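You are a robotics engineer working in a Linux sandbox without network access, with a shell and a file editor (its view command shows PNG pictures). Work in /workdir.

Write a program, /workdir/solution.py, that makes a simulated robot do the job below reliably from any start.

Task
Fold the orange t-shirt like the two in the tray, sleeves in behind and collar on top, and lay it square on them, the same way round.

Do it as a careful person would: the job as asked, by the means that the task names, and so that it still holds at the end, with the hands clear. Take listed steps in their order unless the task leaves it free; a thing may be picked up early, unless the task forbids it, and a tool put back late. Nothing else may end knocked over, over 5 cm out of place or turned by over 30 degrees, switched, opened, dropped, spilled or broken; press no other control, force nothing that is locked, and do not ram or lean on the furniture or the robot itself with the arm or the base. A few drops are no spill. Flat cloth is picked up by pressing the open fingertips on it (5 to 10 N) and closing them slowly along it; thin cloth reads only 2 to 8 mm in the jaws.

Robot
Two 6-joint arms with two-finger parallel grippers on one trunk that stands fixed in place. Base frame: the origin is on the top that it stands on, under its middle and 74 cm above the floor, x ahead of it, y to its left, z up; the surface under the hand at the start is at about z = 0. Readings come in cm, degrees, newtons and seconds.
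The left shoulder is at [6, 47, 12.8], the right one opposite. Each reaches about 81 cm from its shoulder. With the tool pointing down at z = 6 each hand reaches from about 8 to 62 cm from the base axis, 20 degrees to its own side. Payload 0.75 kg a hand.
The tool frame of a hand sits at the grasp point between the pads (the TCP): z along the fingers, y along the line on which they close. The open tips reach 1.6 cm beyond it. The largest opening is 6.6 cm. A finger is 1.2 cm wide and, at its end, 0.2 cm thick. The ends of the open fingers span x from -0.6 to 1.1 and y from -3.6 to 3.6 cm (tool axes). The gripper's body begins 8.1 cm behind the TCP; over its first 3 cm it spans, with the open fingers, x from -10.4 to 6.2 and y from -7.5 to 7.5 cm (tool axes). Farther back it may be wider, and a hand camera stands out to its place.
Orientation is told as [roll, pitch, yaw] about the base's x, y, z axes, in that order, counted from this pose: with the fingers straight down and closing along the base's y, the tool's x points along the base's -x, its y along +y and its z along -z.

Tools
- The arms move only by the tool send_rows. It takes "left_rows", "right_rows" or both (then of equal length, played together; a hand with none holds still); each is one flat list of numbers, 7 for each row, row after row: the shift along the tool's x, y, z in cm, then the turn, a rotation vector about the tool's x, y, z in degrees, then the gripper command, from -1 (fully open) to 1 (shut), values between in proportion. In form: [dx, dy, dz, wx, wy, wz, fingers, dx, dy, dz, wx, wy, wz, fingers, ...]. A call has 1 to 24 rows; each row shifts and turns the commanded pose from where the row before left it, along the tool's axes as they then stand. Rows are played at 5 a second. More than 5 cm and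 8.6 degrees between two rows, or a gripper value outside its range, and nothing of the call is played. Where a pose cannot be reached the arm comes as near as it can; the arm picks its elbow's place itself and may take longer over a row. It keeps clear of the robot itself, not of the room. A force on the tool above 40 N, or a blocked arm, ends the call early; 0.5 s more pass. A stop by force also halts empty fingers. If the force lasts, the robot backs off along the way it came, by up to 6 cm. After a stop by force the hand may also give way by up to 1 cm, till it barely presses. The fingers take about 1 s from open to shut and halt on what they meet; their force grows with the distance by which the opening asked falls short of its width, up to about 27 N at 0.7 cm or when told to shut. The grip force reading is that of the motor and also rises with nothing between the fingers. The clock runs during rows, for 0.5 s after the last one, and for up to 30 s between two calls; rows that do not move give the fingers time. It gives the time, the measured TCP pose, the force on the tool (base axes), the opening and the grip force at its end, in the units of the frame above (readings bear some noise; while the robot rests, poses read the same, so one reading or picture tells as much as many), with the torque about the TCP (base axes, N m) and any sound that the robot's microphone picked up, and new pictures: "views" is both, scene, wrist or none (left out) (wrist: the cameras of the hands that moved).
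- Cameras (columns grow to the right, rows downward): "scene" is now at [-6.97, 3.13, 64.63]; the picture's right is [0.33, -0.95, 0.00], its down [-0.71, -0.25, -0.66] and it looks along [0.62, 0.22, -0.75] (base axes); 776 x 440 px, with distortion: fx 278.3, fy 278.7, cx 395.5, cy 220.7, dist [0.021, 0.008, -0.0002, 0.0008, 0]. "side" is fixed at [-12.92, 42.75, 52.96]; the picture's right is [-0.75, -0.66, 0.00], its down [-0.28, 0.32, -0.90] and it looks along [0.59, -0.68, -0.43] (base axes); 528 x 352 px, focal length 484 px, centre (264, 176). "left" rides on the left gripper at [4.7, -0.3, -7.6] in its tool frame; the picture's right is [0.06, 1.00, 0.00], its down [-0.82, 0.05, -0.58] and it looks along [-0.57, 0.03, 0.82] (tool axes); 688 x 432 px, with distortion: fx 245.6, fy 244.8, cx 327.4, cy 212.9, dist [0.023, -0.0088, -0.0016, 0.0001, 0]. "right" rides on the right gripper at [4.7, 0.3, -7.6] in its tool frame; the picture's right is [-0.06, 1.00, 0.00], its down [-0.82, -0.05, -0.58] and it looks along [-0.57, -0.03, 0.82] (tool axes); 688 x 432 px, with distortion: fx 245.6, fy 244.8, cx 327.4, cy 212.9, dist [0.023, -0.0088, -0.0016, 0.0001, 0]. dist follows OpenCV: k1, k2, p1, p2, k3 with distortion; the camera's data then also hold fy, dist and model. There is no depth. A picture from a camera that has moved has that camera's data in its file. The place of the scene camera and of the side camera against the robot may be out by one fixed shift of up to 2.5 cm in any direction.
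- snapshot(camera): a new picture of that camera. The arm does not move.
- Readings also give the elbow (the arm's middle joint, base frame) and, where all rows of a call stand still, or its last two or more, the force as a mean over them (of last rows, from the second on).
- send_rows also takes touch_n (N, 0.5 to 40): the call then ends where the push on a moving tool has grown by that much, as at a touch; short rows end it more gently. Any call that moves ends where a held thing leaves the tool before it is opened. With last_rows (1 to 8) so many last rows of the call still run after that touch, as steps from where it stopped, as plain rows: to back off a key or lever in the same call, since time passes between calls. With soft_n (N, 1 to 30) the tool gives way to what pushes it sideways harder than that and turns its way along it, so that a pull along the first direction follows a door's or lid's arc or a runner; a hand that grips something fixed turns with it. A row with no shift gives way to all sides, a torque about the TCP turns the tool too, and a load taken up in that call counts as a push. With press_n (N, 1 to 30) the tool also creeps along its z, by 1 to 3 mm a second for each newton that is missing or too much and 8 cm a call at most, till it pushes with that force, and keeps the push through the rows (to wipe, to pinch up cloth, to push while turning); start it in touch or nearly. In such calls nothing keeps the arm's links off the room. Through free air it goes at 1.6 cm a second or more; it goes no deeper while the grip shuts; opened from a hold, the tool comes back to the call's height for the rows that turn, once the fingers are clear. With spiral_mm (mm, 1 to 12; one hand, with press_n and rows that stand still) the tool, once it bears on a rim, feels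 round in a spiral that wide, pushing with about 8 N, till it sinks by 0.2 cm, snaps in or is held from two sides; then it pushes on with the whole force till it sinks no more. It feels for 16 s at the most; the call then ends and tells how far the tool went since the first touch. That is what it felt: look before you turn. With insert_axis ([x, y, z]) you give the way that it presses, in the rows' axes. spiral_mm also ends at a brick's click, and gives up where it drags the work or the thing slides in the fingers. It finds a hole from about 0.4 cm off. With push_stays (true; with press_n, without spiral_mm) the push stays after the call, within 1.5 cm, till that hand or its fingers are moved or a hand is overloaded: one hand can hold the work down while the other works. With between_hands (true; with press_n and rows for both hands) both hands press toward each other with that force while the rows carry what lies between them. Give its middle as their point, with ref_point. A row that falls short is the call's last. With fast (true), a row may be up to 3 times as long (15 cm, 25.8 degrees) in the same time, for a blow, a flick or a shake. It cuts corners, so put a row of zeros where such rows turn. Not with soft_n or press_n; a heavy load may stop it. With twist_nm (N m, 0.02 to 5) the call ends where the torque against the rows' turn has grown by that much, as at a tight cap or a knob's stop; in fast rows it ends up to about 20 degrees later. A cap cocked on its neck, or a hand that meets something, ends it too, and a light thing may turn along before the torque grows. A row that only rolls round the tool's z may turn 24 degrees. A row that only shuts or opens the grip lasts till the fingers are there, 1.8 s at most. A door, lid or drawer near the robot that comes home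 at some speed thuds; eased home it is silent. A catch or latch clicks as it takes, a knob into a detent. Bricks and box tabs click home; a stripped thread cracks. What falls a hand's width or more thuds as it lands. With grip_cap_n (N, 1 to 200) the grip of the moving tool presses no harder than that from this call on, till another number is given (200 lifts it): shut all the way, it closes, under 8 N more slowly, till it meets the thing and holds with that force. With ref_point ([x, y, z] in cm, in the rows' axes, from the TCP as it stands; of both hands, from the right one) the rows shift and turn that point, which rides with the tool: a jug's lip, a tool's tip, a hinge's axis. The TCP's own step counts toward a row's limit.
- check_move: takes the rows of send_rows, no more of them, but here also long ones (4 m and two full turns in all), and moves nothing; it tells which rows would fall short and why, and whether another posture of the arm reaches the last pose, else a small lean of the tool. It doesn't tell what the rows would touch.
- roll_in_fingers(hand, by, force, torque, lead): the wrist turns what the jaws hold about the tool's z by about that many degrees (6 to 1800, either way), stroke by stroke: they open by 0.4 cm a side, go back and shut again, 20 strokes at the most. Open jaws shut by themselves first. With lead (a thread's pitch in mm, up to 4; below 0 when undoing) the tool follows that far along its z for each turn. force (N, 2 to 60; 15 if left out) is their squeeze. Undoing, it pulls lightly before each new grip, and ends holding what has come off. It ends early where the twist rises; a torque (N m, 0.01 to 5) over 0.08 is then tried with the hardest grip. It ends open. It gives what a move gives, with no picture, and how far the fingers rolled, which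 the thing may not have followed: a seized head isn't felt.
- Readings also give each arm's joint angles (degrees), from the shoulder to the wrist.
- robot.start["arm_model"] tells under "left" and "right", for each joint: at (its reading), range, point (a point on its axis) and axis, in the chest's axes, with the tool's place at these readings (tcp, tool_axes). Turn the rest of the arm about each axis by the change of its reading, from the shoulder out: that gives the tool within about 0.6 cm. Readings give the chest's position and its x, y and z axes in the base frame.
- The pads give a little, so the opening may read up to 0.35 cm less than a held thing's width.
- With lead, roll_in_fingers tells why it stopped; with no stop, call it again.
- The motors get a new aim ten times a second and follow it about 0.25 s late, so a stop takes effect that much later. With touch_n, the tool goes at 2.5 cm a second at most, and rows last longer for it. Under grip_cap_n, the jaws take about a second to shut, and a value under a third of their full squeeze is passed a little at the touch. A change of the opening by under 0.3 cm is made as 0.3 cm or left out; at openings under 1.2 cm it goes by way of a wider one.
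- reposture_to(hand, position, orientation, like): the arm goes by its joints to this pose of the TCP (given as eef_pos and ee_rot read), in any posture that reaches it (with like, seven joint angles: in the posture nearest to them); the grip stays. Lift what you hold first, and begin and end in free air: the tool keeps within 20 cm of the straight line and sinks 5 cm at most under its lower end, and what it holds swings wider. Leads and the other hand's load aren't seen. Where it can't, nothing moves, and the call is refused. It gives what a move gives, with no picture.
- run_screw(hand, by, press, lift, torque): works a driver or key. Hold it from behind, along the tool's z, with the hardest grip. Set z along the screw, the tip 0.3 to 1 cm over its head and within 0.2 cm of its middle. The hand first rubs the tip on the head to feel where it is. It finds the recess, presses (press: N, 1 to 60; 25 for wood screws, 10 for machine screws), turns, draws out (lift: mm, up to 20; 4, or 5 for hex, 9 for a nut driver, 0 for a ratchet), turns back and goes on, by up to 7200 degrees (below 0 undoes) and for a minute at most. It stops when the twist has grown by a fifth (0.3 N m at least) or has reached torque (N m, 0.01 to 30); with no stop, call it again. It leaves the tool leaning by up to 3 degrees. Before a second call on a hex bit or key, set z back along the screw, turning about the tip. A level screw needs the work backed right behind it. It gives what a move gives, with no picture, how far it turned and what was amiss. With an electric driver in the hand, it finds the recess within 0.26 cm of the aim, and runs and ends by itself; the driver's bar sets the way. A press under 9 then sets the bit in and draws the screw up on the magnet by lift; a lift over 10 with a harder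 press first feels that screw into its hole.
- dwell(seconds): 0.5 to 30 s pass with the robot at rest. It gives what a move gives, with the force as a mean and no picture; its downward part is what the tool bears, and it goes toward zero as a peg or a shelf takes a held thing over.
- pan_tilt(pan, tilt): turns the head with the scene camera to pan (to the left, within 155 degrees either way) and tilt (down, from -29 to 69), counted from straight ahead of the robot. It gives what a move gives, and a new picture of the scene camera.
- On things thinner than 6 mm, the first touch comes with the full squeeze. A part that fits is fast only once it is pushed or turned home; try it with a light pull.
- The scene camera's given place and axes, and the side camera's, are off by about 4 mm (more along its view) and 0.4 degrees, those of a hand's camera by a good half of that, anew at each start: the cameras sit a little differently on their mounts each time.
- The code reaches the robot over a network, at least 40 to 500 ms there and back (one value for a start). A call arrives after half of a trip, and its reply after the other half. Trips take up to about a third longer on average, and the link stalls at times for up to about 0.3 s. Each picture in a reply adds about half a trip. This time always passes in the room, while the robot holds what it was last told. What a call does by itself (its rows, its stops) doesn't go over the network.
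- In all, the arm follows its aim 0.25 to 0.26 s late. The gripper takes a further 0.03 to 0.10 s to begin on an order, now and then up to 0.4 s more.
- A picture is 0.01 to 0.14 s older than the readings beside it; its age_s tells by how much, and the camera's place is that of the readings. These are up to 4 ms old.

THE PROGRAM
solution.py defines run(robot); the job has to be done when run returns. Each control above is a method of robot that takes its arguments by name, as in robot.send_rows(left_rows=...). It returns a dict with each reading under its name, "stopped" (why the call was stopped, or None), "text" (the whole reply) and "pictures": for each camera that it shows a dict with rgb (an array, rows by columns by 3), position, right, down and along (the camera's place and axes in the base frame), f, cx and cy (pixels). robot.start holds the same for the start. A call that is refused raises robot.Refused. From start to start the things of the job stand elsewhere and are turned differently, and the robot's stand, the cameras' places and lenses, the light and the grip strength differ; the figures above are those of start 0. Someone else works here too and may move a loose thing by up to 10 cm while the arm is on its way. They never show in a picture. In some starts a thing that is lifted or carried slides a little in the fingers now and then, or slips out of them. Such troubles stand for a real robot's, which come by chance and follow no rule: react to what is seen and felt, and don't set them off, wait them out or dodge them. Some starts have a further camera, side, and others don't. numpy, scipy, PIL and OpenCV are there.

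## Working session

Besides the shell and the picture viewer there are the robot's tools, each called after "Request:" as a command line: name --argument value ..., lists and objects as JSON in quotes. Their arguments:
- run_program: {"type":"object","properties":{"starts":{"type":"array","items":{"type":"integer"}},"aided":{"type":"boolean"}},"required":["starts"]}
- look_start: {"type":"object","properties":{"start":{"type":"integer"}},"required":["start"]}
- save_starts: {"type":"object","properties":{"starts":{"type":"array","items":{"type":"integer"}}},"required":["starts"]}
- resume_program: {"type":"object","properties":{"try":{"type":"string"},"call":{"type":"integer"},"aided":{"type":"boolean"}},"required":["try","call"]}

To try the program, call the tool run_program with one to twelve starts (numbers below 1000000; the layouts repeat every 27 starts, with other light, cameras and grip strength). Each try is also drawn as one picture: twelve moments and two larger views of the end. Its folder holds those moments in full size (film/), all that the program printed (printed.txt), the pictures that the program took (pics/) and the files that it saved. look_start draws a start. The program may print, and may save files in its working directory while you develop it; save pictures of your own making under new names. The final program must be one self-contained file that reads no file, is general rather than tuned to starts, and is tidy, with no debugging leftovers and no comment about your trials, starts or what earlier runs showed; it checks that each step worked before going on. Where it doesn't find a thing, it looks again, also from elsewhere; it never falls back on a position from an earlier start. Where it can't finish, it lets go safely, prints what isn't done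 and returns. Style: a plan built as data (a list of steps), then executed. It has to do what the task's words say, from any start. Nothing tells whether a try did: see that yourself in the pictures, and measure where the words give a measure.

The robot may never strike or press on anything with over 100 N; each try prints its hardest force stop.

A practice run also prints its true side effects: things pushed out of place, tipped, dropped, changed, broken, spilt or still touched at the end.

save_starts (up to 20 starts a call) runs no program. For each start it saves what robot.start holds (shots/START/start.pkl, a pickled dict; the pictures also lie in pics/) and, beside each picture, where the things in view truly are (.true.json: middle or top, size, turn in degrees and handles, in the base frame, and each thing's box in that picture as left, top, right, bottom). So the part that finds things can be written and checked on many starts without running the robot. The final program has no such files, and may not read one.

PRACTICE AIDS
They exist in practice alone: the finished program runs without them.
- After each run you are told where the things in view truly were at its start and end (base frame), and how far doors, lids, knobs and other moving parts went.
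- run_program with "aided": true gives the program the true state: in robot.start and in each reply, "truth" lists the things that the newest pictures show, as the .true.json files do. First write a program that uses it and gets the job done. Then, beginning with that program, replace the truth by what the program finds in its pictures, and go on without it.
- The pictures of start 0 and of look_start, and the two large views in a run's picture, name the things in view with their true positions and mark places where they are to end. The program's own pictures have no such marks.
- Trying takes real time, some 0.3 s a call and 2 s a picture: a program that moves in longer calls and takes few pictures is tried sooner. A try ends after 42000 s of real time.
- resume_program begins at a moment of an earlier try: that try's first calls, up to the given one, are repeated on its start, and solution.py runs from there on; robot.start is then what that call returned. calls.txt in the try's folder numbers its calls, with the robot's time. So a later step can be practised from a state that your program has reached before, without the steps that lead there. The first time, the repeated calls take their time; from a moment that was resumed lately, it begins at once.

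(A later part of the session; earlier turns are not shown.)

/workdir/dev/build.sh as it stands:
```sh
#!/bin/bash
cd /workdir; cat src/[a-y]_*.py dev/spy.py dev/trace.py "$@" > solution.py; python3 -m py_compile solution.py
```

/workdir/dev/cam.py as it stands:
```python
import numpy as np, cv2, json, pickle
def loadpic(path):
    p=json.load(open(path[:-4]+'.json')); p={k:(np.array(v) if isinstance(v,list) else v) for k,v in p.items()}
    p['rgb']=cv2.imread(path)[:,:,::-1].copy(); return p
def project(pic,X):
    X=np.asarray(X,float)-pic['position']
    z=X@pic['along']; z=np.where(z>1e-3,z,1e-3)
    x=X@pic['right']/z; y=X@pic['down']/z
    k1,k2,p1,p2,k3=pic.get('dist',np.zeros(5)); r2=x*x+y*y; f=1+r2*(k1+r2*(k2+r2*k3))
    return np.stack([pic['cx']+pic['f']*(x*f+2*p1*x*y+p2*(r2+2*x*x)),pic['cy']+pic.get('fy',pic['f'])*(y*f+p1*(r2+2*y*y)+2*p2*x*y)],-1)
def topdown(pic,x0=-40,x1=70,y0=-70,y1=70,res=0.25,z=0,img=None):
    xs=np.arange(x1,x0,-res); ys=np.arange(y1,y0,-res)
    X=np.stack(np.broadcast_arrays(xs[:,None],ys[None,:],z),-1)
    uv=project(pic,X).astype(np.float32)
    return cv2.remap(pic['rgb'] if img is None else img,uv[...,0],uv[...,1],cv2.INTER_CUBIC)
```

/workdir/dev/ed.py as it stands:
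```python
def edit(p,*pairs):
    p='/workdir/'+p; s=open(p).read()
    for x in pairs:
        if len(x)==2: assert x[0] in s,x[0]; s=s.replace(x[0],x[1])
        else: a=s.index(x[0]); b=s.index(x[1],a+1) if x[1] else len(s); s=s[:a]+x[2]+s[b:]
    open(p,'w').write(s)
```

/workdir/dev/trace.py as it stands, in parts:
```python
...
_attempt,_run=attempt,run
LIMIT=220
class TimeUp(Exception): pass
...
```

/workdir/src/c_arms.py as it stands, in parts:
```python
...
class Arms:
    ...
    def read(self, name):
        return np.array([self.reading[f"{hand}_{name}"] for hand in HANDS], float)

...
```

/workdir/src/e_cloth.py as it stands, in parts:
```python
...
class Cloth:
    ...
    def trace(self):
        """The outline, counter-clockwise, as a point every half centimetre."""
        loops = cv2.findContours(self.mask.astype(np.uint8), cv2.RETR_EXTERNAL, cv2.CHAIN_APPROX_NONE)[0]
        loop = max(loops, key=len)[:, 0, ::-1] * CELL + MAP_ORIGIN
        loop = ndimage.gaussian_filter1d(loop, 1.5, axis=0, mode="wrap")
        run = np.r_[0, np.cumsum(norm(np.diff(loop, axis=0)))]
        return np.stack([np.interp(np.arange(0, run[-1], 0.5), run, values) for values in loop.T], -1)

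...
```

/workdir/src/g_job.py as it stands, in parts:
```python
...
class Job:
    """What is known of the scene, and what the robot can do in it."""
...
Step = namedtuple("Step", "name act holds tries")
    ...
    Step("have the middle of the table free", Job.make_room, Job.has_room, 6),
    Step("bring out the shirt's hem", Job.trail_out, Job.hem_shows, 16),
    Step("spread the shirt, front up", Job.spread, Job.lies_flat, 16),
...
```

```bash
cd /workdir && cat src/a_base.py src/b_view.py src/d_scene.py; cat tmp/dry.py; cat dev/sum.py dev/story.py dev/vt.py dev/ed.py dev/res.py
```

```text
"""Fold the orange t-shirt and lay it on the folded shirts in the tray.

Lengths are in cm and angles in degrees, in the robot's base frame. A shirt's own
frame has its origin between the collar's peaks, v down toward the hem and u across.
"""
from collections import namedtuple
from itertools import combinations

import cv2
import numpy as np
from scipy import ndimage
from scipy.optimize import least_squares, minimize
from scipy.spatial.transform import Rotation


class Setback(Exception):
    """A step did not work out; the state has to be looked at anew."""


# ---------------------------------------------------------------- plane geometry

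def way(angle):
    """The unit vector(s) with this heading."""
    return np.stack([np.cos(np.radians(angle)), np.sin(np.radians(angle))], -1)


def heading(vector):
    vector = np.asarray(vector)
    return np.degrees(np.arctan2(vector[..., 1], vector[..., 0]))


def wrap(angle, about=0):
    return (angle - about + 180) % 360 - 180 + about


def norm(vector):
    return np.sqrt(dot(vector, vector))


def dot(a, b):
    return np.einsum("...i,...i", a, b)


def unit(vector):
    return vector / np.maximum(norm(vector), 1e-9)[..., None]


def at(frame, ahead, aside=0.0):
    """The point so far ahead and to the left in the frame(s) (x, y, heading)."""
    frame = np.asarray(frame, float)
    return (frame[..., :2] + np.asarray(ahead)[..., None] * way(frame[..., 2])
            + np.asarray(aside)[..., None] * way(frame[..., 2] + 90))


def placed(frame, points):
    """All of these local points, for each of the frames."""
    points = np.asarray(points, float)
    return at(np.asarray(frame, float)[..., None, :], points[:, 0], points[:, 1])


def local(frame, points):
    offset = np.asarray(points) - frame[..., :2]
    return np.stack([dot(offset, way(frame[..., 2])), dot(offset, way(frame[..., 2] + 90))], -1)


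def grid(*axes):
    """Every combination of the values on these axes, one to a row."""
    return np.stack(np.meshgrid(*axes, indexing="ij"), -1).reshape(-1, len(axes)).astype(float)


def border(polygon, spacing, closed=True):
    """Points along a counter-clockwise polygon, and the outward normals there."""
    polygon = np.asarray(polygon, float)
    points, normals = [], []
    for a, b in zip(polygon if closed else polygon[:-1], np.roll(polygon, -1, 0)):
        count = int(np.ceil(norm(b - a) / spacing))
        points += list(np.linspace(a, b, count, endpoint=False))
        normals += [way(heading(b - a) - 90)] * count
    return np.array(points), np.array(normals)


def covering(polygon, spacing):
    """Points all over a polygon that is nearly convex."""
    middle = np.mean(polygon, 0)
    return np.vstack([border(middle + share * (polygon - middle), spacing)[0] for share in (1, 0.65, 0.25)])


def box(back, front, half_width):
    return [(back, -half_width), (front, -half_width), (front, half_width), (back, half_width)]


# ---------------------------------------------------------------- pictures

CELL = 0.25
MAP_ORIGIN = np.array([-25.0, -72.0])
MAP = np.stack(np.meshgrid(np.arange(400), np.arange(576), indexing="ij"), -1) * CELL + MAP_ORIGIN


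def project(picture, points, error):
    """Where points show in a picture whose camera is off its given place by this error (shift, turn)."""
    rays = np.asarray(points, float) - picture["position"] - error[:3]
    rays = rays @ Rotation.from_rotvec(error[3:], degrees=True).as_matrix()
    depth = np.maximum(rays @ np.asarray(picture["along"]), 1e-3)
    x, y = rays @ np.asarray(picture["right"]) / depth, rays @ np.asarray(picture["down"]) / depth
    k1, k2, p1, p2, k3 = picture.get("dist", np.zeros(5))
    r2 = x * x + y * y
    radial = 1 + r2 * (k1 + r2 * (k2 + r2 * k3))
    column = x * radial + 2 * p1 * x * y + p2 * (r2 + 2 * x * x)
    row = y * radial + p1 * (r2 + 2 * y * y) + 2 * p2 * x * y
    return np.stack([picture["cx"] + picture["f"] * column,
                     picture["cy"] + picture.get("fy", picture["f"]) * row], -1)


def from_above(picture, error, height):
    """The picture redrawn on the map, true to scale for what lies at this height."""
    pixels = project(picture, np.dstack([MAP, np.full(MAP.shape[:2], height)]), error).astype(np.float32)
    return cv2.remap(np.asarray(picture["rgb"], np.float32), pixels[..., 0], pixels[..., 1], cv2.INTER_LINEAR)


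def sample(field, points):
    cells = np.moveaxis((np.asarray(points) - MAP_ORIGIN) / CELL, -1, 0)
    values = ndimage.map_coordinates(np.asarray(field, np.float32), cells.reshape(2, -1), order=1)
    return values.reshape(cells.shape[1:])


def blur(field, sigma):
    return cv2.GaussianBlur(np.asarray(field, np.float32), (0, 0), sigma / CELL)


def morph(mask, operation, radius):
    size = 2 * int(round(radius / CELL)) + 1
    disc = cv2.getStructuringElement(cv2.MORPH_ELLIPSE, (size, size))
    return cv2.morphologyEx(mask.astype(np.uint8), operation, disc) > 0


def depth_in(mask):
    """How far each cell lies inside the mask; below zero outside of it."""
    inside, outside = (cv2.distanceTransform(m.astype(np.uint8), cv2.DIST_L2, 5) for m in (mask, ~mask))
    return (np.minimum(inside, 999) - np.minimum(outside, 999)) * CELL


def area(mask):
    return mask.sum() * CELL ** 2


def largest(mask, within=True):
    """The connected part of the mask that has most cells within the other mask."""
    labels, count = ndimage.label(mask)
    sizes = np.bincount(labels[mask & within], minlength=count + 1)
    return mask & (labels == sizes.argmax())


def hull(mask):
    filled = np.zeros(mask.shape, np.uint8)
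    if mask.any():
        cv2.fillConvexPoly(filled, cv2.convexHull(cv2.findNonZero(mask.astype(np.uint8))), 1)
    return filled > 0


def channels(image):
    return np.moveaxis(blur(image, 0.2), -1, 0)


def warm_mask(image):
    red, green, blue = channels(image)
    return (red > 45) & (red - blue > 0.13 * red) & (green > 0.85 * blue) & (green < 1.04 * red)


def green_mask(image):
    red, green, blue = channels(image)
    return morph((green > 1.02 * red) & (green > 1.12 * blue) & (green > 50), cv2.MORPH_OPEN, 0.5)


class Palette:
    """Tells orange cloth from the wooden top in the light of this room.

    Strong light pales the cloth to the colour of the wood, but for a given level of
    green it stays the redder of the two, so the wood's red is learnt level by level.
    """

    def __init__(self, image):
        red, green, _ = channels(image)
        warm = warm_mask(image) & (norm(MAP - (15, 0)) < 55)
        self.vivid = np.median(green[warm] / red[warm]) - 0.2
        cloth = hull(largest(morph(warm & (green < self.vivid * red), cv2.MORPH_CLOSE, 2)))
        wood = warm & ~morph(cloth, cv2.MORPH_DILATE, 2.5)
        bins = (green[wood] // 4).astype(int)
        levels = np.flatnonzero(np.bincount(bins, minlength=1) > 60)
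        levels = levels[levels > 22]
        self.greens = np.r_[0, levels * 4 + 2, 256]
        self.reds = np.r_[0, [np.percentile(red[wood][bins == level], 45) for level in levels], 256]

    def orange_mask(self, image):
        red, green, blue = channels(image)
        wood_red = np.interp(green, self.greens, self.reds)
        redness = (red - wood_red) / np.maximum(np.minimum(0.54 * wood_red, 0.8 * (255 - wood_red)), 6)
        orange = morph(warm_mask(image) & (red > 1.25 * blue) & (redness > 0.5), cv2.MORPH_OPEN, 0.3)
        sure = morph(orange & ((redness > 0.9) | (green < self.vivid * red)), cv2.MORPH_OPEN, 0.75)
        orange &= morph(sure, cv2.MORPH_DILATE, 1.5)
        return orange | morph(orange, cv2.MORPH_CLOSE, 5) & (red > 249)


def refine(score, guess):
    """The frame near the guess with the highest score, and that score."""
    simplex = guess + np.vstack([np.zeros(3), np.diag([0.5, 0.5, 3.0])])
    best = minimize(lambda frame: -score(frame), guess, method="Nelder-Mead",
                    options={"initial_simplex": simplex, "xatol": 0.03, "fatol": 1e-3})
    return best.x, -best.fun


def fit_outline(field, polygon, guesses):
    """The frame in which the polygon best borders a region of high values, and how well it does."""
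    points, normals = border(polygon, 0.8)

    def contrast(frames, distance=0.6):
        inner, outer = (sample(field, placed(frames, points + side * distance * normals)) for side in (-1, 1))
        return (inner - outer).mean(-1)

    return refine(contrast, guesses[np.argmax(contrast(guesses) + contrast(guesses, 1.2))])


# ---------------------------------------------------------------- camera, table and tray
# The frames of the pile and of the tray lie in their middles and head from the collar's end to the fold's.

PILE_LENGTH, PILE_WIDTH, PILE_TOP = 22.9, 18.9, 4.6
PILE_OUTLINE = [(-11.4, 5.4), (-10.3, 2), (-10.3, -2), (-11.4, -5.4), (-9.3, -9.3), (0, -9.3), (11.3, -8.4),
                (11.3, 8.4), (0, 9.3), (-9.3, 9.3)]
FOOT_OUTLINE = [(-2.7, 41.4), (1.7, 37.0), (10.2, 37.0), (16.5, 43.3), (16.5, 52)]
TRAY_OUTLINE = box(-15, 15, 11.75)


def find_camera_error(picture):
    """How far the head camera is off its given place, from where it sees the arms' feet."""
    light = from_above(picture, np.zeros(6), 0).max(-1)
    dark = blur(np.clip(2 - 2.8 * light / np.median(light[norm(MAP - (20, 0)) < 35]), 0, 1), 0.2)
    points, normals = border(FOOT_OUTLINE, 0.5, closed=False)
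    shifts = grid(*[np.arange(-6, 6, 0.15)] * 2)
    places, pixels = [], []
    for mirror in ((1, 1), (1, -1)):
        inner, outer = (sample(dark, shifts[:, None] + (points + side * normals) * mirror) for side in (-0.4, 0.4))
        contrast = (inner - outer).mean(-1)
        if contrast.max() < 0.35:
            return None
        places.append(np.r_[points.mean(0) * mirror, 0])
        pixels.append(project(picture, places[-1] + np.r_[shifts[contrast.argmax()], 0], np.zeros(6)))
    return least_squares(lambda error: np.r_[(project(picture, places, error) - pixels).ravel() / 0.4,
                                             error[:3] / 1.5, error[3:] / 0.3], np.zeros(6)).x


def find_pile(picture, error, headings=range(-180, 180, 3)):
    green = ndimage.binary_fill_holes(largest(green_mask(from_above(picture, error, PILE_TOP - 1))))
    if area(green) < 0.75 * PILE_LENGTH * PILE_WIDTH:
        return None
    guesses = np.r_[MAP[green].mean(0), 0] + grid((-0.5, 0, 0.5), (-0.5, 0, 0.5), headings)
    frame, quality = fit_outline(blur(green, 0.3), PILE_OUTLINE, guesses)
    return frame if quality > 0.45 else None


def find_tray(picture, error, guess, slack):
    """The tray's frame, within the slack (cm) of the guess: a grey rectangle on the wood."""
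    red, _, blue = channels(from_above(picture, error, 1.2))
    grey = np.clip(1.3 - (red - blue) / (0.18 * red + 1), 0, 1) * np.clip((235 - blue) / 60, 0, 1)
    steps = np.arange(-slack, slack + 0.1, 0.8)
    frame, quality = fit_outline(blur(grey, 0.25), TRAY_OUTLINE, guess + grid(steps, steps, 4 * steps))
    return frame if quality > 0.25 else None


def find_table(picture, error, tray):
    """The table's top: the wide wooden region that the robot stands on."""
    covered = (off_box(tray, MAP, 15, 11.75) < 1.5) | (off_robot(MAP) < 1.5)
    top = ndimage.binary_fill_holes(morph(warm_mask(from_above(picture, error, 0)) | covered, cv2.MORPH_OPEN, 1))
    return depth_in(hull(largest(depth_in(top) > 13, norm(MAP - (15, 0)) < 35))) > -13


def off_box(frames, points, half_length, half_width):
    """How far the points lie outside of a rectangle about the frame's origin."""
    beyond = np.abs(local(frames, points)) - (half_length, half_width)
    return norm(np.maximum(beyond, 0)) + np.minimum(beyond.max(-1), 0)


def off_robot(points):
    """How far points on the table are from the camera's post and the arms' feet."""
    feet = [norm(points - shoulder[:2] + (1, 0)) - 11 for shoulder in SHOULDERS]
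    return np.minimum.reduce([norm(points) - 5.5] + feet)


import sys; sys.path.insert(0,'/workdir/dev')
exec(open('solution.py').read())
from fake import Fake
from cam import loadpic
seq=['runs/023_start19/v008_cal_scene.png','runs/010_start19/v016_diag_scene.png','runs/010_start19/v016_diag_scene.png','runs/011_start19/v022_flat_scene.png','runs/015_start19/v009_half_scene.png','runs/015_start19/v015_tray_scene.png','runs/020_start19/v015_end_scene.png']
class F(Fake):
    def out(s,cam=None):
        r=Fake.out(s,cam); r['pictures']={'scene':s.pic}; r['left_gripper_width']=r['right_gripper_width']=.3; r['left_wrist_force']=r['right_wrist_force']=[0,0,20]; return r
f=F(19,lambda s:None); job=Job(f)
def do(act,k):
    t=time.time(); t0=f.t; 
    try: act(job)
    except Setback as e: log('setback',e)
    t1=time.time(); f.pic=loadpic(seq[k]); job.look(); t2=time.time()
    log(act.__name__,f'cpu {t1-t:.1f}+{t2-t1:.1f} sim {f.t-t0:.0f}',[int(bool(s.holds(job))) for s in PLAN],f'{time.time()-t2:.1f}',job.tray)
do(Job.search,0); do(Job.open_out,1); do(Job.open_out,3); do(Job.spread,3); do(Job.fold_half,4); do(Job.draw_tray,5); do(Job.fold_sides,6); do(Job.return_tray,0); do(Job.make_room,0); do(Job.let_go,0)
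job.openings=3; do(Job.open_out,6); do(Job.open_out,0)
# usage: sum.py RUN : one line for each start
exec(open('/workdir/dev/vt.py').read())
import re,collections
L=dict(search='',open_out='o',spread='s',fold_half='H',draw_tray='t',fold_sides='Z',return_tray='r',make_room='m',smooth='p',square_up='q',unfold='u')
for d in sorted(glob.glob(f'/workdir/runs/{sys.argv[1]}_start*'),key=lambda d:int(d.split('start')[1])):
    S=pickle.load(open(d+'/states.pkl','rb')); t=open(d+'/log.txt').read()
    sb=collections.Counter(re.sub(r'Setback while trying to (\w+ \w+ \w+).*?: ',r'\1: ',l)[:100] for l in t.split('\n') if l.startswith('Setback') or 'Error' in l)
    print(d.split('start')[1],''.join(L.get(s['act'],'?') for s in S),round(S[-1]['t']),t.strip().split('\n')[-1][:22],dict(sb) or '')
    for s in S:
        if s.get('on_pile') and s['act'] in ('fold_sides','smooth','square_up') and s['truth']:
            o,g=s['truth']['orange t-shirt'],s['truth']['folded green t-shirt']; P=np.r_[g['centre'][:2],g['yaw']-90]; e=local(P,s['edge'])
            print('     ',s['k'],s['laid'],'c',local(P,o['centre'][:2]).round(1),'neck',local(P,o['neck'][:2]).round(1),'top',o['top_z'],'edge',e.min(0).round(1),e.max(0).round(1))
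# usage: story.py RUN [starts] [--acts a,b] [--ppc n] : one row of top-down views for each start
exec(open('/workdir/dev/vt.py').read())
import argparse
ap=argparse.ArgumentParser(); ap.add_argument('run'); ap.add_argument('starts',nargs='*'); ap.add_argument('--acts'); ap.add_argument('--ppc',type=float,default=2.6); ap.add_argument('--cols',type=int,default=9); ap.add_argument('--rows',action='store_true'); ap.add_argument('--box',default='2,60,-36,34'); ap.add_argument('--plain',action='store_true')
A=ap.parse_args(); ims=[]
ds=[f'/workdir/runs/{A.run}_start{s}' for s in A.starts] or sorted(glob.glob(f'/workdir/runs/{A.run}_start*'),key=lambda d:int(d.split('start')[1]))
for d in ds:
    if not os.path.exists(d+'/states.pkl'): continue
    row=[]
    for st in pickle.load(open(d+'/states.pkl','rb')):
        if (st['act'] not in A.acts.split(',')) if A.acts else st['act']=='search': continue
        f=glob.glob(f"{d}/v{st['k']:03d}_*scene.png")
        if not f or st['error'] is None: continue
        c=Canvas(from_above(loadpic(f[0]),st['error'],5.9 if st.get('on_pile') else .7),*map(float,A.box.split(',')),A.ppc,f"{d.split('start')[1]}:{st['k']} {st['act'][:9]}"+(' F' if st.get('flat') is not None else '')+(' H' if st.get('halved') else '')+(' OK' if st.get('laid') else ''))
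        t=st['truth'].get('orange t-shirt')
        if not A.plain:
            if st.get('hem') is not None: c.poly(st['hem'],(255,255,255))
            if t and 'own_corners' in t: k=np.array(t['own_corners'])[:,:2]; c.dots(k[:2],(255,0,0),2).dots(k[2:],(0,130,0),2).dots(t['neck'][:2],(0,0,0),2)
        row.append(c.im)
    if A.rows and row: row=(row+[row[0]*0]*A.cols)[:A.cols]
    ims+=row
mont(ims,'/workdir/tmp/m.png',A.cols); print(len(ims))
import sys,glob,json,pickle,os,time
sys.path.insert(0,'/workdir/dev')
from cam import loadpic
from mont import mont
for f in sorted(glob.glob('/workdir/src/[a-y]_*.py')): exec(compile(open(f).read(),f,'exec'))
Z3=np.zeros(6)
class Canvas:
    def __init__(s,img,x0=2,x1=60,y0=-40,y1=30,ppc=6,title=''):
        s.x1,s.y1,s.ppc=x1,y1,ppc
        X,Y=np.meshgrid(np.arange(x1,x0,-1/ppc),np.arange(y1,y0,-1/ppc),indexing='ij'); s.P=np.stack([X,Y],-1)
        s.im=np.ascontiguousarray(np.stack([sample(img[...,k],s.P) for k in (2,1,0)],-1).clip(0,255).astype(np.uint8)); s.n=0; s.text(title)
    def px(s,p): p=np.asarray(p); return np.stack([(s.y1-p[...,1])*s.ppc,(s.x1-p[...,0])*s.ppc],-1).round().astype(np.int32)
    def mask(s,m,c=(255,0,0)):
        cs,_=cv2.findContours((sample(m,s.P)>0.5).astype(np.uint8),cv2.RETR_LIST,cv2.CHAIN_APPROX_NONE); cv2.drawContours(s.im,cs,-1,c,1); return s
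    def poly(s,p,c=(0,0,0)): cv2.polylines(s.im,[s.px(p)],True,c,1,cv2.LINE_AA); return s
    def dots(s,p,c=(0,0,0),r=3):
        for q in np.reshape(p,(-1,2)): cv2.circle(s.im,tuple(map(int,s.px(q))),r,c,-1)
        return s
    def text(s,t):
        s.n+=1; cv2.putText(s.im,t,(3,13*s.n),0,0.42,(0,0,0),3); cv2.putText(s.im,t,(3,13*s.n),0,0.42,(0,255,255),1); return s
def name(f): return os.path.basename(os.path.dirname(f)).replace('_start','/')+' '+os.path.basename(f)[1:-10]
def states(run,starts=None):
    ds=[f'/workdir/runs/{run}_start{s}' for s in starts] if starts else sorted(glob.glob(f'/workdir/runs/{run}_start*'),key=lambda d:int(d.split('start')[1]))
    for d in ds:
        if not os.path.exists(d+'/env.pkl'): continue
        env=pickle.load(open(d+'/env.pkl','rb')); pal=Palette.__new__(Palette); vars(pal).update(env['palette'])
        for st in pickle.load(open(d+'/states.pkl','rb')):
            f=glob.glob(f"{d}/v{st['k']:03d}_*scene.png")
            if f: yield dict(st,f=f[0],pal=pal,table=env['table'],s=int(d.split('start')[1]),id=f"{d.split('start')[1]}:{st['k']}",dir=d)
def truedots(c,st):
    t=st['truth'].get('orange t-shirt')
    if t and 'own_corners' in t: k=np.array(t['own_corners'])[:,:2]; c.dots(k[:2],(255,0,0),2).dots(k[2:],(0,130,0),2).dots(t['neck'][:2],(0,0,0),2)
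    return c
def edit(p,*pairs):
    p='/workdir/'+p; s=open(p).read()
    for x in pairs:
        if len(x)==2: assert x[0] in s,x[0]; s=s.replace(x[0],x[1])
        else: a=s.index(x[0]); b=s.index(x[1],a+1) if x[1] else len(s); s=s[:a]+x[2]+s[b:]
    open(p,'w').write(s)
# ---- development only: carries on from a saved state
def restored(robot,src,k):
    r=Spy(robot); job=Job(r); d=f'/workdir/runs/{src}'
    st=[s for s in pickle.load(open(d+'/states.pkl','rb')) if s['k']==k][0]; env=pickle.load(open(d+'/env.pkl','rb'))
    for n in ('error','tray','home','pile_in_tray','tray_taken'): setattr(job,n,st[n])
    job.table=env['table']; job.clear=np.minimum(depth_in(job.table),off_robot(MAP)); job.palette=Palette.__new__(Palette); vars(job.palette).update(env['palette'])
    job.view=VIEWS[0]; job.arms.keys=PARKED.copy(); job.arms.angles=postures(PARKED)[0]; attempt(job,lambda j:None,'look'); return job
def report(job):
    t=job.robot.truth; o,g=t['orange t-shirt'],t['folded green t-shirt']; P=np.r_[g['centre'][:2],g['yaw']-90]; e=local(P,job.cloth.edge)
    _print('centre',local(P,o['centre'][:2]).round(1),'neck',local(P,o['neck'][:2]).round(1),'z',o['centre'][2],'top',o['top_z'],'edge',e.min(0).round(1),e.max(0).round(1),'corners',local(P,np.array(o.get('corners',[[0,0,0]]))[:,:2]).round(1).tolist())
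def inspect_packet(job):
    P=job.pile(); a=job.arms
    ks=[]
    for h,ang in ((0,heading(SHOULDERS[0,:2]-P[:2])-35),(1,heading(SHOULDERS[1,:2]-P[:2]))):
        ks.append(key(P[:2]+17*way(ang),11,wrap(ang+180),65 if h else 40,0,FREE))
    ks=np.array(ks); a.move(raised(ks,12),ks,opening=6.6); job.robot.snapshot(camera='left'); job.robot.snapshot(camera='right')
```

```bash
cd /workdir && python3 - <<'E'
exec(open('dev/ed.py').read())
edit('src/g_job.py',('''Step("bring out the shirt's hem", Job.trail_out''','''Step("open the shirt out until its hem shows", Job.open_out'''))
edit('dev/trace.py',('LIMIT=220','LIMIT=270'))
E
dev/build.sh; time python3 tmp/dry.py 2>&1 | grep -v '^[0-9]* ' | tail -30
```

```text
search cpu 0.0+0.4 sim 3 [1, 1, 0, 0, 0, 0, 0, 0] 0.0 [38.1, 36.2, -2.6]
open_out cpu 0.7+0.2 sim 23 [1, 1, 0, 0, 0, 0, 0, 0] 0.0 [38.1, 36.2, -2.5]
open_out cpu 0.7+0.2 sim 21 [1, 1, 1, 0, 0, 0, 0, 0] 0.0 [38.1, 36.2, -2.5]
spread cpu 0.6+0.2 sim 22 [1, 1, 1, 0, 0, 0, 0, 0] 0.0 [38.1, 36.2, -2.5]
Traceback (most recent call last):
IndexError: too many indices for array: array is 0-dimensional, but 1 were indexed
real	0m3.466s
user	0m3.711s
sys	0m0.180s
```

```bash
cd /workdir && sed -i 's/do(Job.spread,3); do(Job.fold_half,4)/do(Job.spread,3); log("flaws",np.array(DEBUG)); job.spreads=20; do(Job.fold_half,4)/' tmp/dry.py; time python3 tmp/dry.py 2>&1 | grep -v '^[0-9]\+ ' | tail -30
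```

```text
search cpu 0.0+0.4 sim 3 [1, 1, 0, 0, 0, 0, 0, 0] 0.0 [38.1, 36.2, -2.6]
open_out cpu 0.7+0.1 sim 23 [1, 1, 0, 0, 0, 0, 0, 0] 0.0 [38.1, 36.2, -2.5]
open_out cpu 0.7+0.2 sim 21 [1, 1, 1, 0, 0, 0, 0, 0] 0.0 [38.1, 36.2, -2.5]
spread cpu 0.6+0.2 sim 22 [1, 1, 1, 0, 0, 0, 0, 0] 0.0 [38.1, 36.2, -2.5]
flaws [0.2, -1.8, 1.4, 0.2, 2.0, 1.3]
fold_half cpu 1.2+0.2 sim 21 [1, 1, 0, 0, 1, 0, 0, 0] 0.0 [38.1, 36.2, -2.5]
draw_tray cpu 0.5+0.7 sim 13 [1, 0, 0, 0, 1, 1, 0, 0] 0.0 [32.7, 23.8, -84.2]
fold_sides cpu 0.5+0.8 sim 37 [1, 0, 0, 0, 0, 0, 0, 0] 0.0 [32.7, 23.8, -84.2]
return_tray cpu 0.3+0.1 sim 19 [1, 1, 0, 0, 0, 0, 0, 0] 0.0 [38.1, 36.2, -2.6]
make_room cpu 0.3+0.1 sim 15 [1, 1, 0, 0, 0, 0, 0, 0] 0.0 [38.1, 36.2, -2.6]
let_go cpu 0.0+0.1 sim 1 [1, 1, 0, 0, 0, 0, 0, 0] 0.0 [38.1, 36.2, -2.6]
open_out cpu 0.7+0.8 sim 19 [1, 1, 0, 0, 0, 0, 0, 0] 0.0 [35.6, 27.3, 5.7]
open_out cpu 0.6+0.1 sim 21 [1, 1, 0, 0, 0, 0, 0, 0] 0.0 [38.1, 36.2, -2.6]
real	0m10.650s
user	0m10.978s
sys	0m0.609s
```

Request:
run_program --starts '[11,14,15,17,18,20,23,29,31,35,37,39]' --aided true

```text
start 11: the program ran to its end; ended at 278 s after 100 calls; force stops 0; side effects: none; picture: runs/028_start11/film.png
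truly, at the start (base frame, cm): orange t-shirt middle [36.3, 11.9, 3.4], its own corners (two of the hem, then the upper outer ends) [[39.7, 15.7, 0.1], [37.3, 9.5, 0.1], [36.1, 2.5, 0.1], [35.1, 19.8, 0.1]], the middle of its top edge [36.5, 8.6, 6.2], 18% lying open; folded green t-shirt middle [34.4, 44.5, 3.5], turned 102.0 degrees; folded blue t-shirt middle [33.3, 43.6, 1.4], turned 99.0 degrees; ironing tray middle [35.2, 44.2, 0.7], turned 101.0 degrees
truly, at the end (base frame, cm): orange t-shirt middle [29.9, -9.9, 0.8], its own corners (two of the hem, then the upper outer ends) [[39.2, -22.3, 0.2], [14.4, -9.9, 0.3], [15.9, -7.0, 1.5], [42.2, -21.4, 0.4]], the middle of its top edge [24.2, -19.4, 0.9], 49% lying open; folded green t-shirt middle [34.4, 44.5, 3.5], turned 102.0 degrees; folded blue t-shirt middle [33.3, 43.6, 1.4], turned 99.0 degrees; ironing tray middle [35.2, 44.2, 0.7], turned 101.0 degrees

start 14: the program ran to its end; ended at 272 s after 97 calls; force stops 0; side effects: none; picture: runs/028_start14/film.png
truly, at the start (base frame, cm): orange t-shirt middle [29.4, -11.2, 3.4], its own corners (two of the hem, then the upper outer ends) [[32.0, -7.0, 0.1], [30.7, -13.5, 0.1], [30.5, -20.6, 0.1], [27.0, -3.6, 0.1]], the middle of its top edge [30.0, -14.5, 6.2], 18% lying open; folded green t-shirt middle [29.8, 31.5, 3.5], turned 107.0 degrees; folded blue t-shirt middle [28.9, 30.2, 1.4], turned 105.0 degrees; ironing tray middle [30.6, 31.2, 0.7], turned 106.0 degrees
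truly, at the end (base frame, cm): orange t-shirt middle [21.5, -4.7, 1.5], its own corners (two of the hem, then the upper outer ends) [[9.5, 12.6, 0.3], [29.3, 6.7, 0.2], [17.0, -18.9, 2.6], [38.2, -0.2, 0.1]], the middle of its top edge [16.6, -7.5, 0.2], 42% lying open; folded green t-shirt middle [32.1, 30.9, 3.5], turned 108.0 degrees; folded blue t-shirt middle [31.2, 29.8, 1.4], turned 106.0 degrees; ironing tray middle [32.9, 30.7, 0.7], turned 107.0 degrees

start 15: the program ran to its end; ended at 271 s after 107 calls; force stops 0; side effects: wash tee is still touched; picture: runs/028_start15/film.png
truly, at the start (base frame, cm): orange t-shirt middle [33.1, -7.6, 3.4], its own corners (two of the hem, then the upper outer ends) [[34.1, -2.7, 0.1], [35.1, -9.3, 0.1], [37.4, -16.0, 0.1], [28.2, -1.3, 0.1]], the middle of its top edge [34.8, -10.4, 6.2], 18% lying open; folded green t-shirt middle [29.7, 30.1, 3.5], turned 84.0 degrees; folded blue t-shirt middle [28.7, 30.4, 1.4], turned 81.0 degrees; ironing tray middle [30.3, 29.6, 0.7], turned 82.0 degrees
truly, at the end (base frame, cm): orange t-shirt middle [23.0, 0.7, 0.6], its own corners (two of the hem, then the upper outer ends) [[45.2, -14.0, 1.2], [45.9, 14.9, 1.4], [14.6, 22.7, 0.1], [12.3, -21.4, 1.6]], the middle of its top edge [4.6, 1.4, 1.1], 93% lying open; folded green t-shirt middle [31.9, 29.9, 3.5], turned 78.0 degrees; folded blue t-shirt middle [31.0, 30.0, 1.4], turned 75.0 degrees; ironing tray middle [32.8, 30.6, 0.7], turned 76.0 degrees

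start 17: the program ran to its end; ended at 283 s after 108 calls; force stops 0; side effects: none; picture: runs/028_start17/film.png
truly, at the start (base frame, cm): orange t-shirt middle [37.2, -8.1, 3.4], its own corners (two of the hem, then the upper outer ends) [[37.2, -3.0, 0.1], [39.5, -9.3, 0.1], [43.3, -15.3, 0.1], [31.1, -3.0, 0.1]], the middle of its top edge [39.5, -10.5, 6.2], 18% lying open; folded green t-shirt middle [38.5, 32.0, 3.5], turned 96.0 degrees; folded blue t-shirt middle [37.3, 31.3, 1.4], turned 94.0 degrees; ironing tray middle [39.2, 31.6, 0.7], turned 95.0 degrees
truly, at the end (base frame, cm): orange t-shirt middle [39.5, 29.6, 5.3], its own corners (two of the hem, then the upper outer ends) [[33.5, 30.1, 4.9], [32.5, 37.1, 4.5], [38.0, 29.3, 4.7], [37.2, 34.0, 5.2]], the middle of its top edge [27.8, 28.6, 2.8], 30% lying open; folded green t-shirt middle [40.2, 26.5, 3.5], turned 86.0 degrees; folded blue t-shirt middle [38.7, 26.7, 1.4], turned 84.0 degrees; ironing tray middle [38.4, 27.6, 0.7], turned 84.0 degrees

start 18: the program ran to its end; ended at 286 s after 95 calls; force stops 0; side effects: none; picture: runs/028_start18/film.png
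truly, at the start (base frame, cm): orange t-shirt middle [38.4, 5.5, 3.4], its own corners (two of the hem, then the upper outer ends) [[41.4, 9.5, 0.1], [39.6, 3.2, 0.1], [38.8, -3.9, 0.1], [36.7, 13.3, 0.1]], the middle of its top edge [38.8, 2.2, 6.2], 18% lying open; folded green t-shirt middle [46.4, 38.9, 3.5], turned 73.0 degrees; folded blue t-shirt middle [45.4, 39.2, 1.4], turned 71.0 degrees; ironing tray middle [46.9, 38.2, 0.7], turned 72.0 degrees
truly, at the end (base frame, cm): orange t-shirt middle [23.7, -4.0, 0.7], its own corners (two of the hem, then the upper outer ends) [[6.6, 13.9, 0.2], [16.6, -10.3, 0.2], [29.3, -17.3, 0.8], [36.4, 11.5, 0.6]], the middle of its top edge [40.1, -11.2, 0.3], 72% lying open; folded green t-shirt middle [46.4, 38.9, 3.5], turned 73.0 degrees; folded blue t-shirt middle [45.4, 39.2, 1.4], turned 71.0 degrees; ironing tray middle [46.9, 38.2, 0.7], turned 72.0 degrees

start 20: the program ran to its end; ended at 286 s after 110 calls; force stops 0; side effects: none; picture: runs/028_start20/film.png
truly, at the start (base frame, cm): orange t-shirt middle [26.4, -1.1, 3.4], its own corners (two of the hem, then the upper outer ends) [[26.6, 3.9, 0.1], [28.7, -2.4, 0.1], [32.0, -8.6, 0.1], [20.6, 4.3, 0.1]], the middle of its top edge [28.6, -3.6, 6.2], 18% lying open; folded green t-shirt middle [35.1, 37.6, 3.5], turned 80.0 degrees; folded blue t-shirt middle [34.2, 38.0, 1.4], turned 78.0 degrees; ironing tray middle [35.7, 37.0, 0.7], turned 79.0 degrees
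truly, at the end (base frame, cm): orange t-shirt middle [30.2, -9.5, 0.8], its own corners (two of the hem, then the upper outer ends) [[43.0, -20.6, 0.2], [18.3, -8.2, 0.5], [11.0, -3.1, 1.7], [42.5, -21.6, 1.3]], the middle of its top edge [23.3, -20.3, 0.2], 53% lying open; folded green t-shirt middle [34.4, 36.3, 3.5], turned 76.0 degrees; folded blue t-shirt middle [33.5, 36.6, 1.4], turned 74.0 degrees; ironing tray middle [35.5, 36.9, 0.7], turned 76.0 degrees

start 23: the program ran to its end; ended at 286 s after 104 calls; force stops 0; side effects: none; picture: runs/028_start23/film.png
truly, at the start (base frame, cm): orange t-shirt middle [23.1, -1.7, 3.4], its own corners (two of the hem, then the upper outer ends) [[25.4, 2.9, 0.1], [24.6, -3.8, 0.1], [25.1, -10.9, 0.1], [20.0, 5.7, 0.1]], the middle of its top edge [24.0, -4.8, 6.2], 18% lying open; folded green t-shirt middle [32.7, 32.8, 3.5], turned 74.0 degrees; folded blue t-shirt middle [31.7, 33.1, 1.4], turned 71.0 degrees; ironing tray middle [33.2, 32.2, 0.7], turned 72.0 degrees
truly, at the end (base frame, cm): orange t-shirt middle [25.9, -0.5, 0.7], its own corners (two of the hem, then the upper outer ends) [[18.7, 24.4, 1.6], [43.3, 15.7, 2.4], [45.0, -13.8, 1.3], [5.0, -3.5, 1.1]], the middle of its top edge [21.3, -18.8, 0.2], 86% lying open; folded green t-shirt middle [33.1, 29.6, 3.5], turned 76.0 degrees; folded blue t-shirt middle [32.1, 29.9, 1.4], turned 73.0 degrees; ironing tray middle [34.0, 30.0, 0.7], turned 75.0 degrees

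start 29: the program ran to its end; ended at 283 s after 96 calls; force stops 0; side effects: none; picture: runs/028_start29/film.png
truly, at the start (base frame, cm): orange t-shirt middle [35.4, -10.6, 3.4], its own corners (two of the hem, then the upper outer ends) [[38.4, -6.6, 0.1], [36.5, -13.0, 0.1], [35.9, -20.0, 0.1], [33.5, -2.9, 0.1]], the middle of its top edge [35.8, -13.9, 6.2], 18% lying open; folded green t-shirt middle [35.9, 30.4, 3.5], turned 90.0 degrees; folded blue t-shirt middle [34.9, 30.5, 1.4], turned 88.0 degrees; ironing tray middle [36.6, 29.9, 0.7], turned 89.0 degrees
truly, at the end (base frame, cm): orange t-shirt middle [26.5, -4.9, 0.7], its own corners (two of the hem, then the upper outer ends) [[7.8, 8.0, 1.7], [7.1, -16.0, 1.7], [38.4, -22.0, 0.6], [39.2, 11.4, 0.4]], the middle of its top edge [44.8, -1.2, 0.3], 74% lying open; folded green t-shirt middle [35.9, 30.4, 3.5], turned 90.0 degrees; folded blue t-shirt middle [34.9, 30.5, 1.4], turned 88.0 degrees; ironing tray middle [36.6, 29.9, 0.7], turned 89.0 degrees

start 31: the program ran to its end; ended at 291 s after 107 calls; force stops 0; side effects: wash tray was pushed out of place; picture: runs/028_start31/film.png
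truly, at the start (base frame, cm): orange t-shirt middle [32.2, 1.9, 3.4], its own corners (two of the hem, then the upper outer ends) [[34.0, 6.6, 0.1], [33.9, -0.1, 0.1], [35.1, -7.1, 0.1], [28.4, 8.9, 0.1]], the middle of its top edge [33.4, -1.2, 6.2], 18% lying open; folded green t-shirt middle [33.0, 37.0, 3.5], turned 100.0 degrees; folded blue t-shirt middle [31.9, 35.8, 1.4], turned 98.0 degrees; ironing tray middle [33.7, 36.6, 0.7], turned 99.0 degrees
truly, at the end (base frame, cm): orange t-shirt middle [28.1, -3.7, 0.5], its own corners (two of the hem, then the upper outer ends) [[6.3, -18.3, 0.4], [5.1, 10.7, 0.3], [33.6, 13.1, 0.1], [39.9, -25.6, 0.6]], the middle of its top edge [47.8, -2.6, 0.2], 92% lying open; folded green t-shirt middle [32.3, 29.9, 3.5], turned 104.0 degrees; folded blue t-shirt middle [31.3, 28.7, 1.4], turned 102.0 degrees; ironing tray middle [33.1, 29.7, 0.7], turned 103.0 degrees

start 35: the program ran to its end; ended at 281 s after 99 calls; force stops 0; side effects: none; picture: runs/028_start35/film.png
truly, at the start (base frame, cm): orange t-shirt middle [26.8, -15.5, 3.4], its own corners (two of the hem, then the upper outer ends) [[28.5, -10.7, 0.1], [28.6, -17.4, 0.1], [30.0, -24.4, 0.1], [22.8, -8.6, 0.1]], the middle of its top edge [28.2, -18.5, 6.2], 18% lying open; folded green t-shirt middle [35.6, 29.0, 3.5], turned 108.0 degrees; folded blue t-shirt middle [34.8, 28.3, 1.4], turned 106.0 degrees; ironing tray middle [36.4, 28.8, 0.7], turned 107.0 degrees
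truly, at the end (base frame, cm): orange t-shirt middle [28.0, -3.0, 0.9], its own corners (two of the hem, then the upper outer ends) [[6.1, -14.0, 0.5], [6.3, 6.9, 0.2], [34.2, 8.3, 0.1], [42.5, -12.4, 1.4]], the middle of its top edge [45.5, 0.6, 0.5], 74% lying open; folded green t-shirt middle [32.2, 31.0, 3.5], turned 110.0 degrees; folded blue t-shirt middle [31.3, 30.4, 1.4], turned 107.0 degrees; ironing tray middle [33.0, 30.8, 0.7], turned 108.0 degrees

start 37: the program ran to its end; ended at 276 s after 95 calls; force stops 1, the hardest at 40 N; side effects: wash tray was pushed out of place; picture: runs/028_start37/film.png
truly, at the start (base frame, cm): orange t-shirt middle [28.3, -14.4, 3.4], its own corners (two of the hem, then the upper outer ends) [[31.8, -10.8, 0.1], [29.1, -16.9, 0.1], [27.5, -23.8, 0.1], [27.5, -6.5, 0.1]], the middle of its top edge [28.2, -17.7, 6.2], 18% lying open; folded green t-shirt middle [31.0, 26.4, 3.5], turned 76.0 degrees; folded blue t-shirt middle [30.0, 26.4, 1.4], turned 73.0 degrees; ironing tray middle [31.5, 25.8, 0.7], turned 74.0 degrees
truly, at the end (base frame, cm): orange t-shirt middle [25.8, -12.9, 1.9], its own corners (two of the hem, then the upper outer ends) [[20.7, 0.6, 0.2], [26.0, -6.5, 3.1], [26.7, -6.5, 2.1], [14.4, -6.3, 1.0]], the middle of its top edge [28.4, -8.8, 6.7], 26% lying open; folded green t-shirt middle [28.1, 31.1, 3.5], turned 61.0 degrees; folded blue t-shirt middle [27.3, 30.8, 1.4], turned 59.0 degrees; ironing tray middle [28.7, 30.8, 0.7], turned 60.0 degrees

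start 39: the program ran to its end; ended at 288 s after 102 calls; force stops 0; side effects: none; picture: runs/028_start39/film.png
truly, at the start (base frame, cm): orange t-shirt middle [37.8, -5.2, 3.4], its own corners (two of the hem, then the upper outer ends) [[41.3, -1.5, 0.1], [38.7, -7.7, 0.1], [37.2, -14.6, 0.1], [36.9, 2.7, 0.1]], the middle of its top edge [37.9, -8.5, 6.2], 18% lying open; folded green t-shirt middle [30.9, 37.5, 3.5], turned 89.0 degrees; folded blue t-shirt middle [29.9, 37.6, 1.4], turned 87.0 degrees; ironing tray middle [31.6, 37.0, 0.7], turned 88.0 degrees
truly, at the end (base frame, cm): orange t-shirt middle [29.0, -5.9, 1.7], its own corners (two of the hem, then the upper outer ends) [[35.8, -4.6, 5.6], [30.1, 18.1, 0.5], [41.4, -9.7, 0.4], [19.6, -22.6, 0.1]], the middle of its top edge [31.2, -14.5, 2.8], 40% lying open; folded green t-shirt middle [29.7, 37.3, 3.5], turned 81.0 degrees; folded blue t-shirt middle [28.7, 37.3, 1.4], turned 78.0 degrees; ironing tray middle [30.6, 37.6, 0.7], turned 79.0 degrees
```

```bash
cd /workdir; python3 dev/sum.py 028; python3 dev/story.py 028 11 14 15 17 18 20 --rows --cols 12 --ppc 2.3
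```

```text
11 ossssssosH 278 TIME UP 
14 osHtZmoosso 272 TIME UP 
      47 False c [0.2 1. ] neck [-11.   -0.1] top 8.4 edge [-13.7  -9.2] [12.4 11. ]
15 osHtZmooosos 270 TIME UP 
      48 False c [1.2 2.5] neck [-10.1   1.3] top 8.3 edge [-11.4  -7.4] [11.9 12.1]
17 ossoHtZmmoo 283 TIME UP {'spread the shirt: stopped in row 11 (right hand): the held thing left the tool; the commanded pose i': 1, 'have the middle: the tray seems to have been moved': 1}
      81 False c [-0.8  1.7] neck [-12.4  -1. ] top 8.6 edge [-13.7  -9.1] [10.9 13.5]
18 ossssssosss 286 TIME UP {'open the shirt: the shirt seems to have been moved': 1, 'spread the shirt: the shirt seems to have been moved': 1}
20 ossHtZroossH 286 TIME UP 
      59 True c [0.2 1.2] neck [-11.3   0.1] top 7.6 edge [-12.2 -10.1] [11. 12.]
23 ossHttZmooo 286 TIME UP {'fold its lower: a hand fell short of its place': 1}
      69 False c [-0.4  1.7] neck [-12.3   0.7] top 8.7 edge [-14.   -7.9] [10.2 12.9]
29 ossoossoos 283 TIME UP {'spread the shirt: a hand has no hold on the shirt': 1}
31 ossoHtZmoooss 291 TIME UP {'spread the shirt: a hand fell short of its place': 2}
      54 False c [0.  1.5] neck [-10.6   1.2] top 8.3 edge [-12.8  -8.1] [12.5 12. ]
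35 osHtZmoooss 281 TIME UP 
      47 False c [-0.5  1.4] neck [-9.9  0.2] top 8.2 edge [-12.9  -9.6] [12.4 11.7]
37 oossssssHttZmmo 275 TIME UP {'open the shirt: a hand fell short of its place': 2, 'spread the shirt: the arms have no way to reach both corners': 6, 'fold its lower: a hand fell short of its place': 1, 'have the middle: stopped in row 7 (left hand): the force on the tool passed its limit at 40 N (the r': 1}
      72 False c [-0.2 -1.1] neck [-12.2   0.8] top 8.8 edge [-11.6 -11.3] [12.5  8.7]
39 ossHtZrooooo 288 TIME UP {'spread the shirt: a hand fell short of its place': 1}
      50 True c [-1.5 -0.9] neck [-12.    0.3] top 8.4 edge [-13.1 -11.3] [9.8 8.7]
72
```

View /workdir/tmp/m.png

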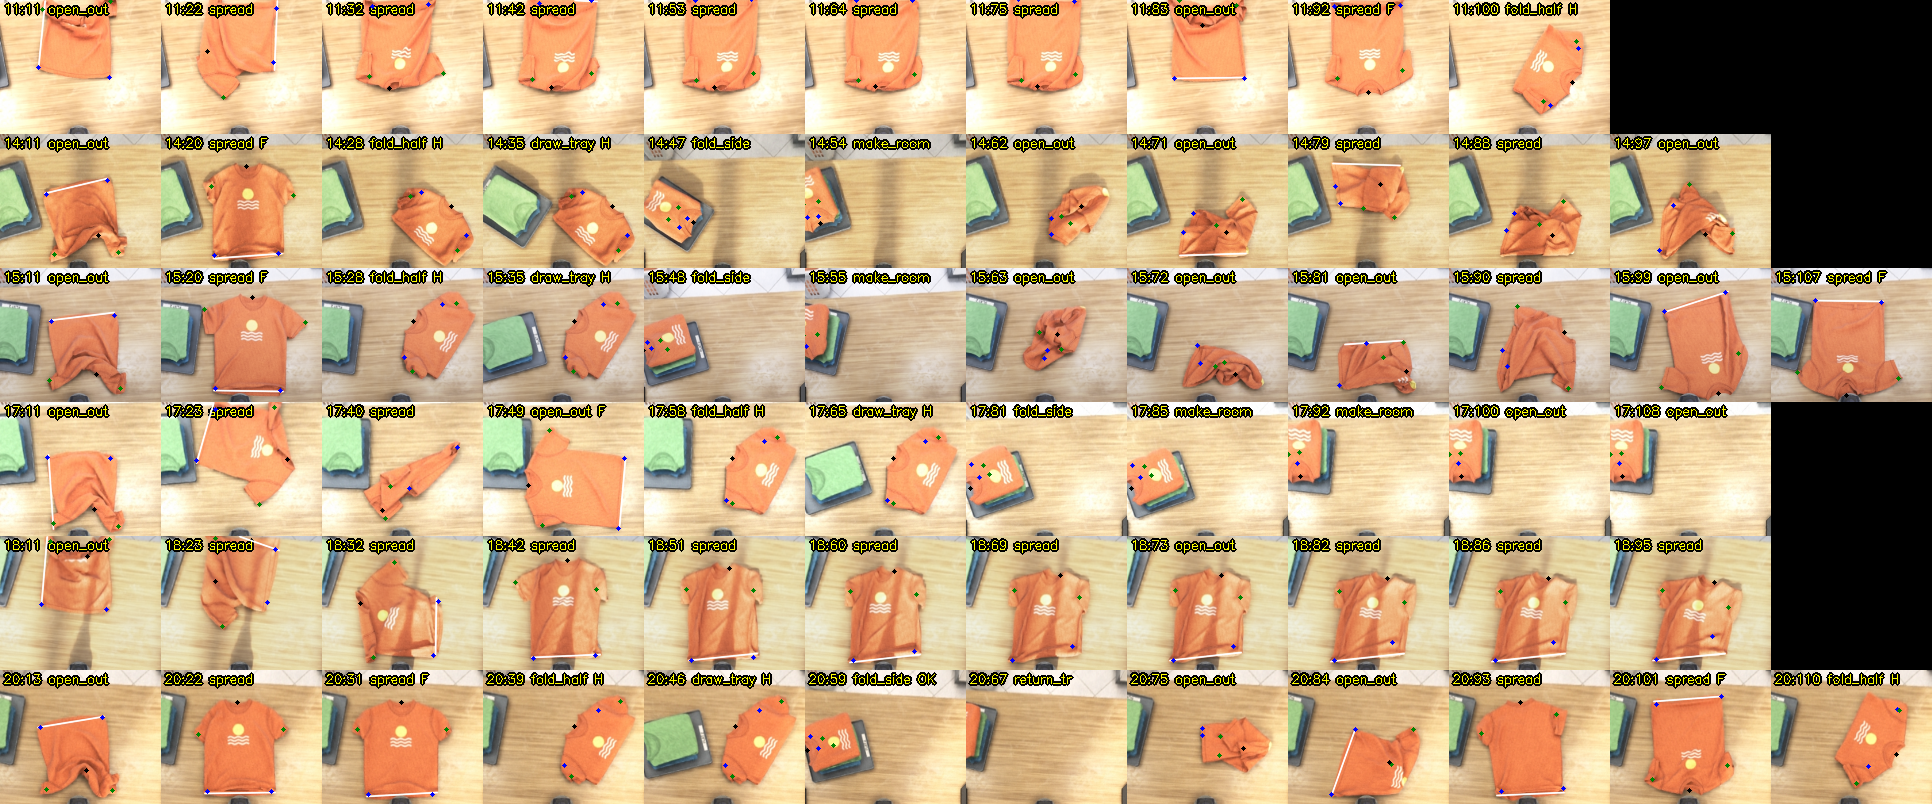

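```bash
cd /workdir; python3 dev/story.py 028 23 29 31 35 37 39 --rows --cols 12 --ppc 2.3
```

```text
72
```

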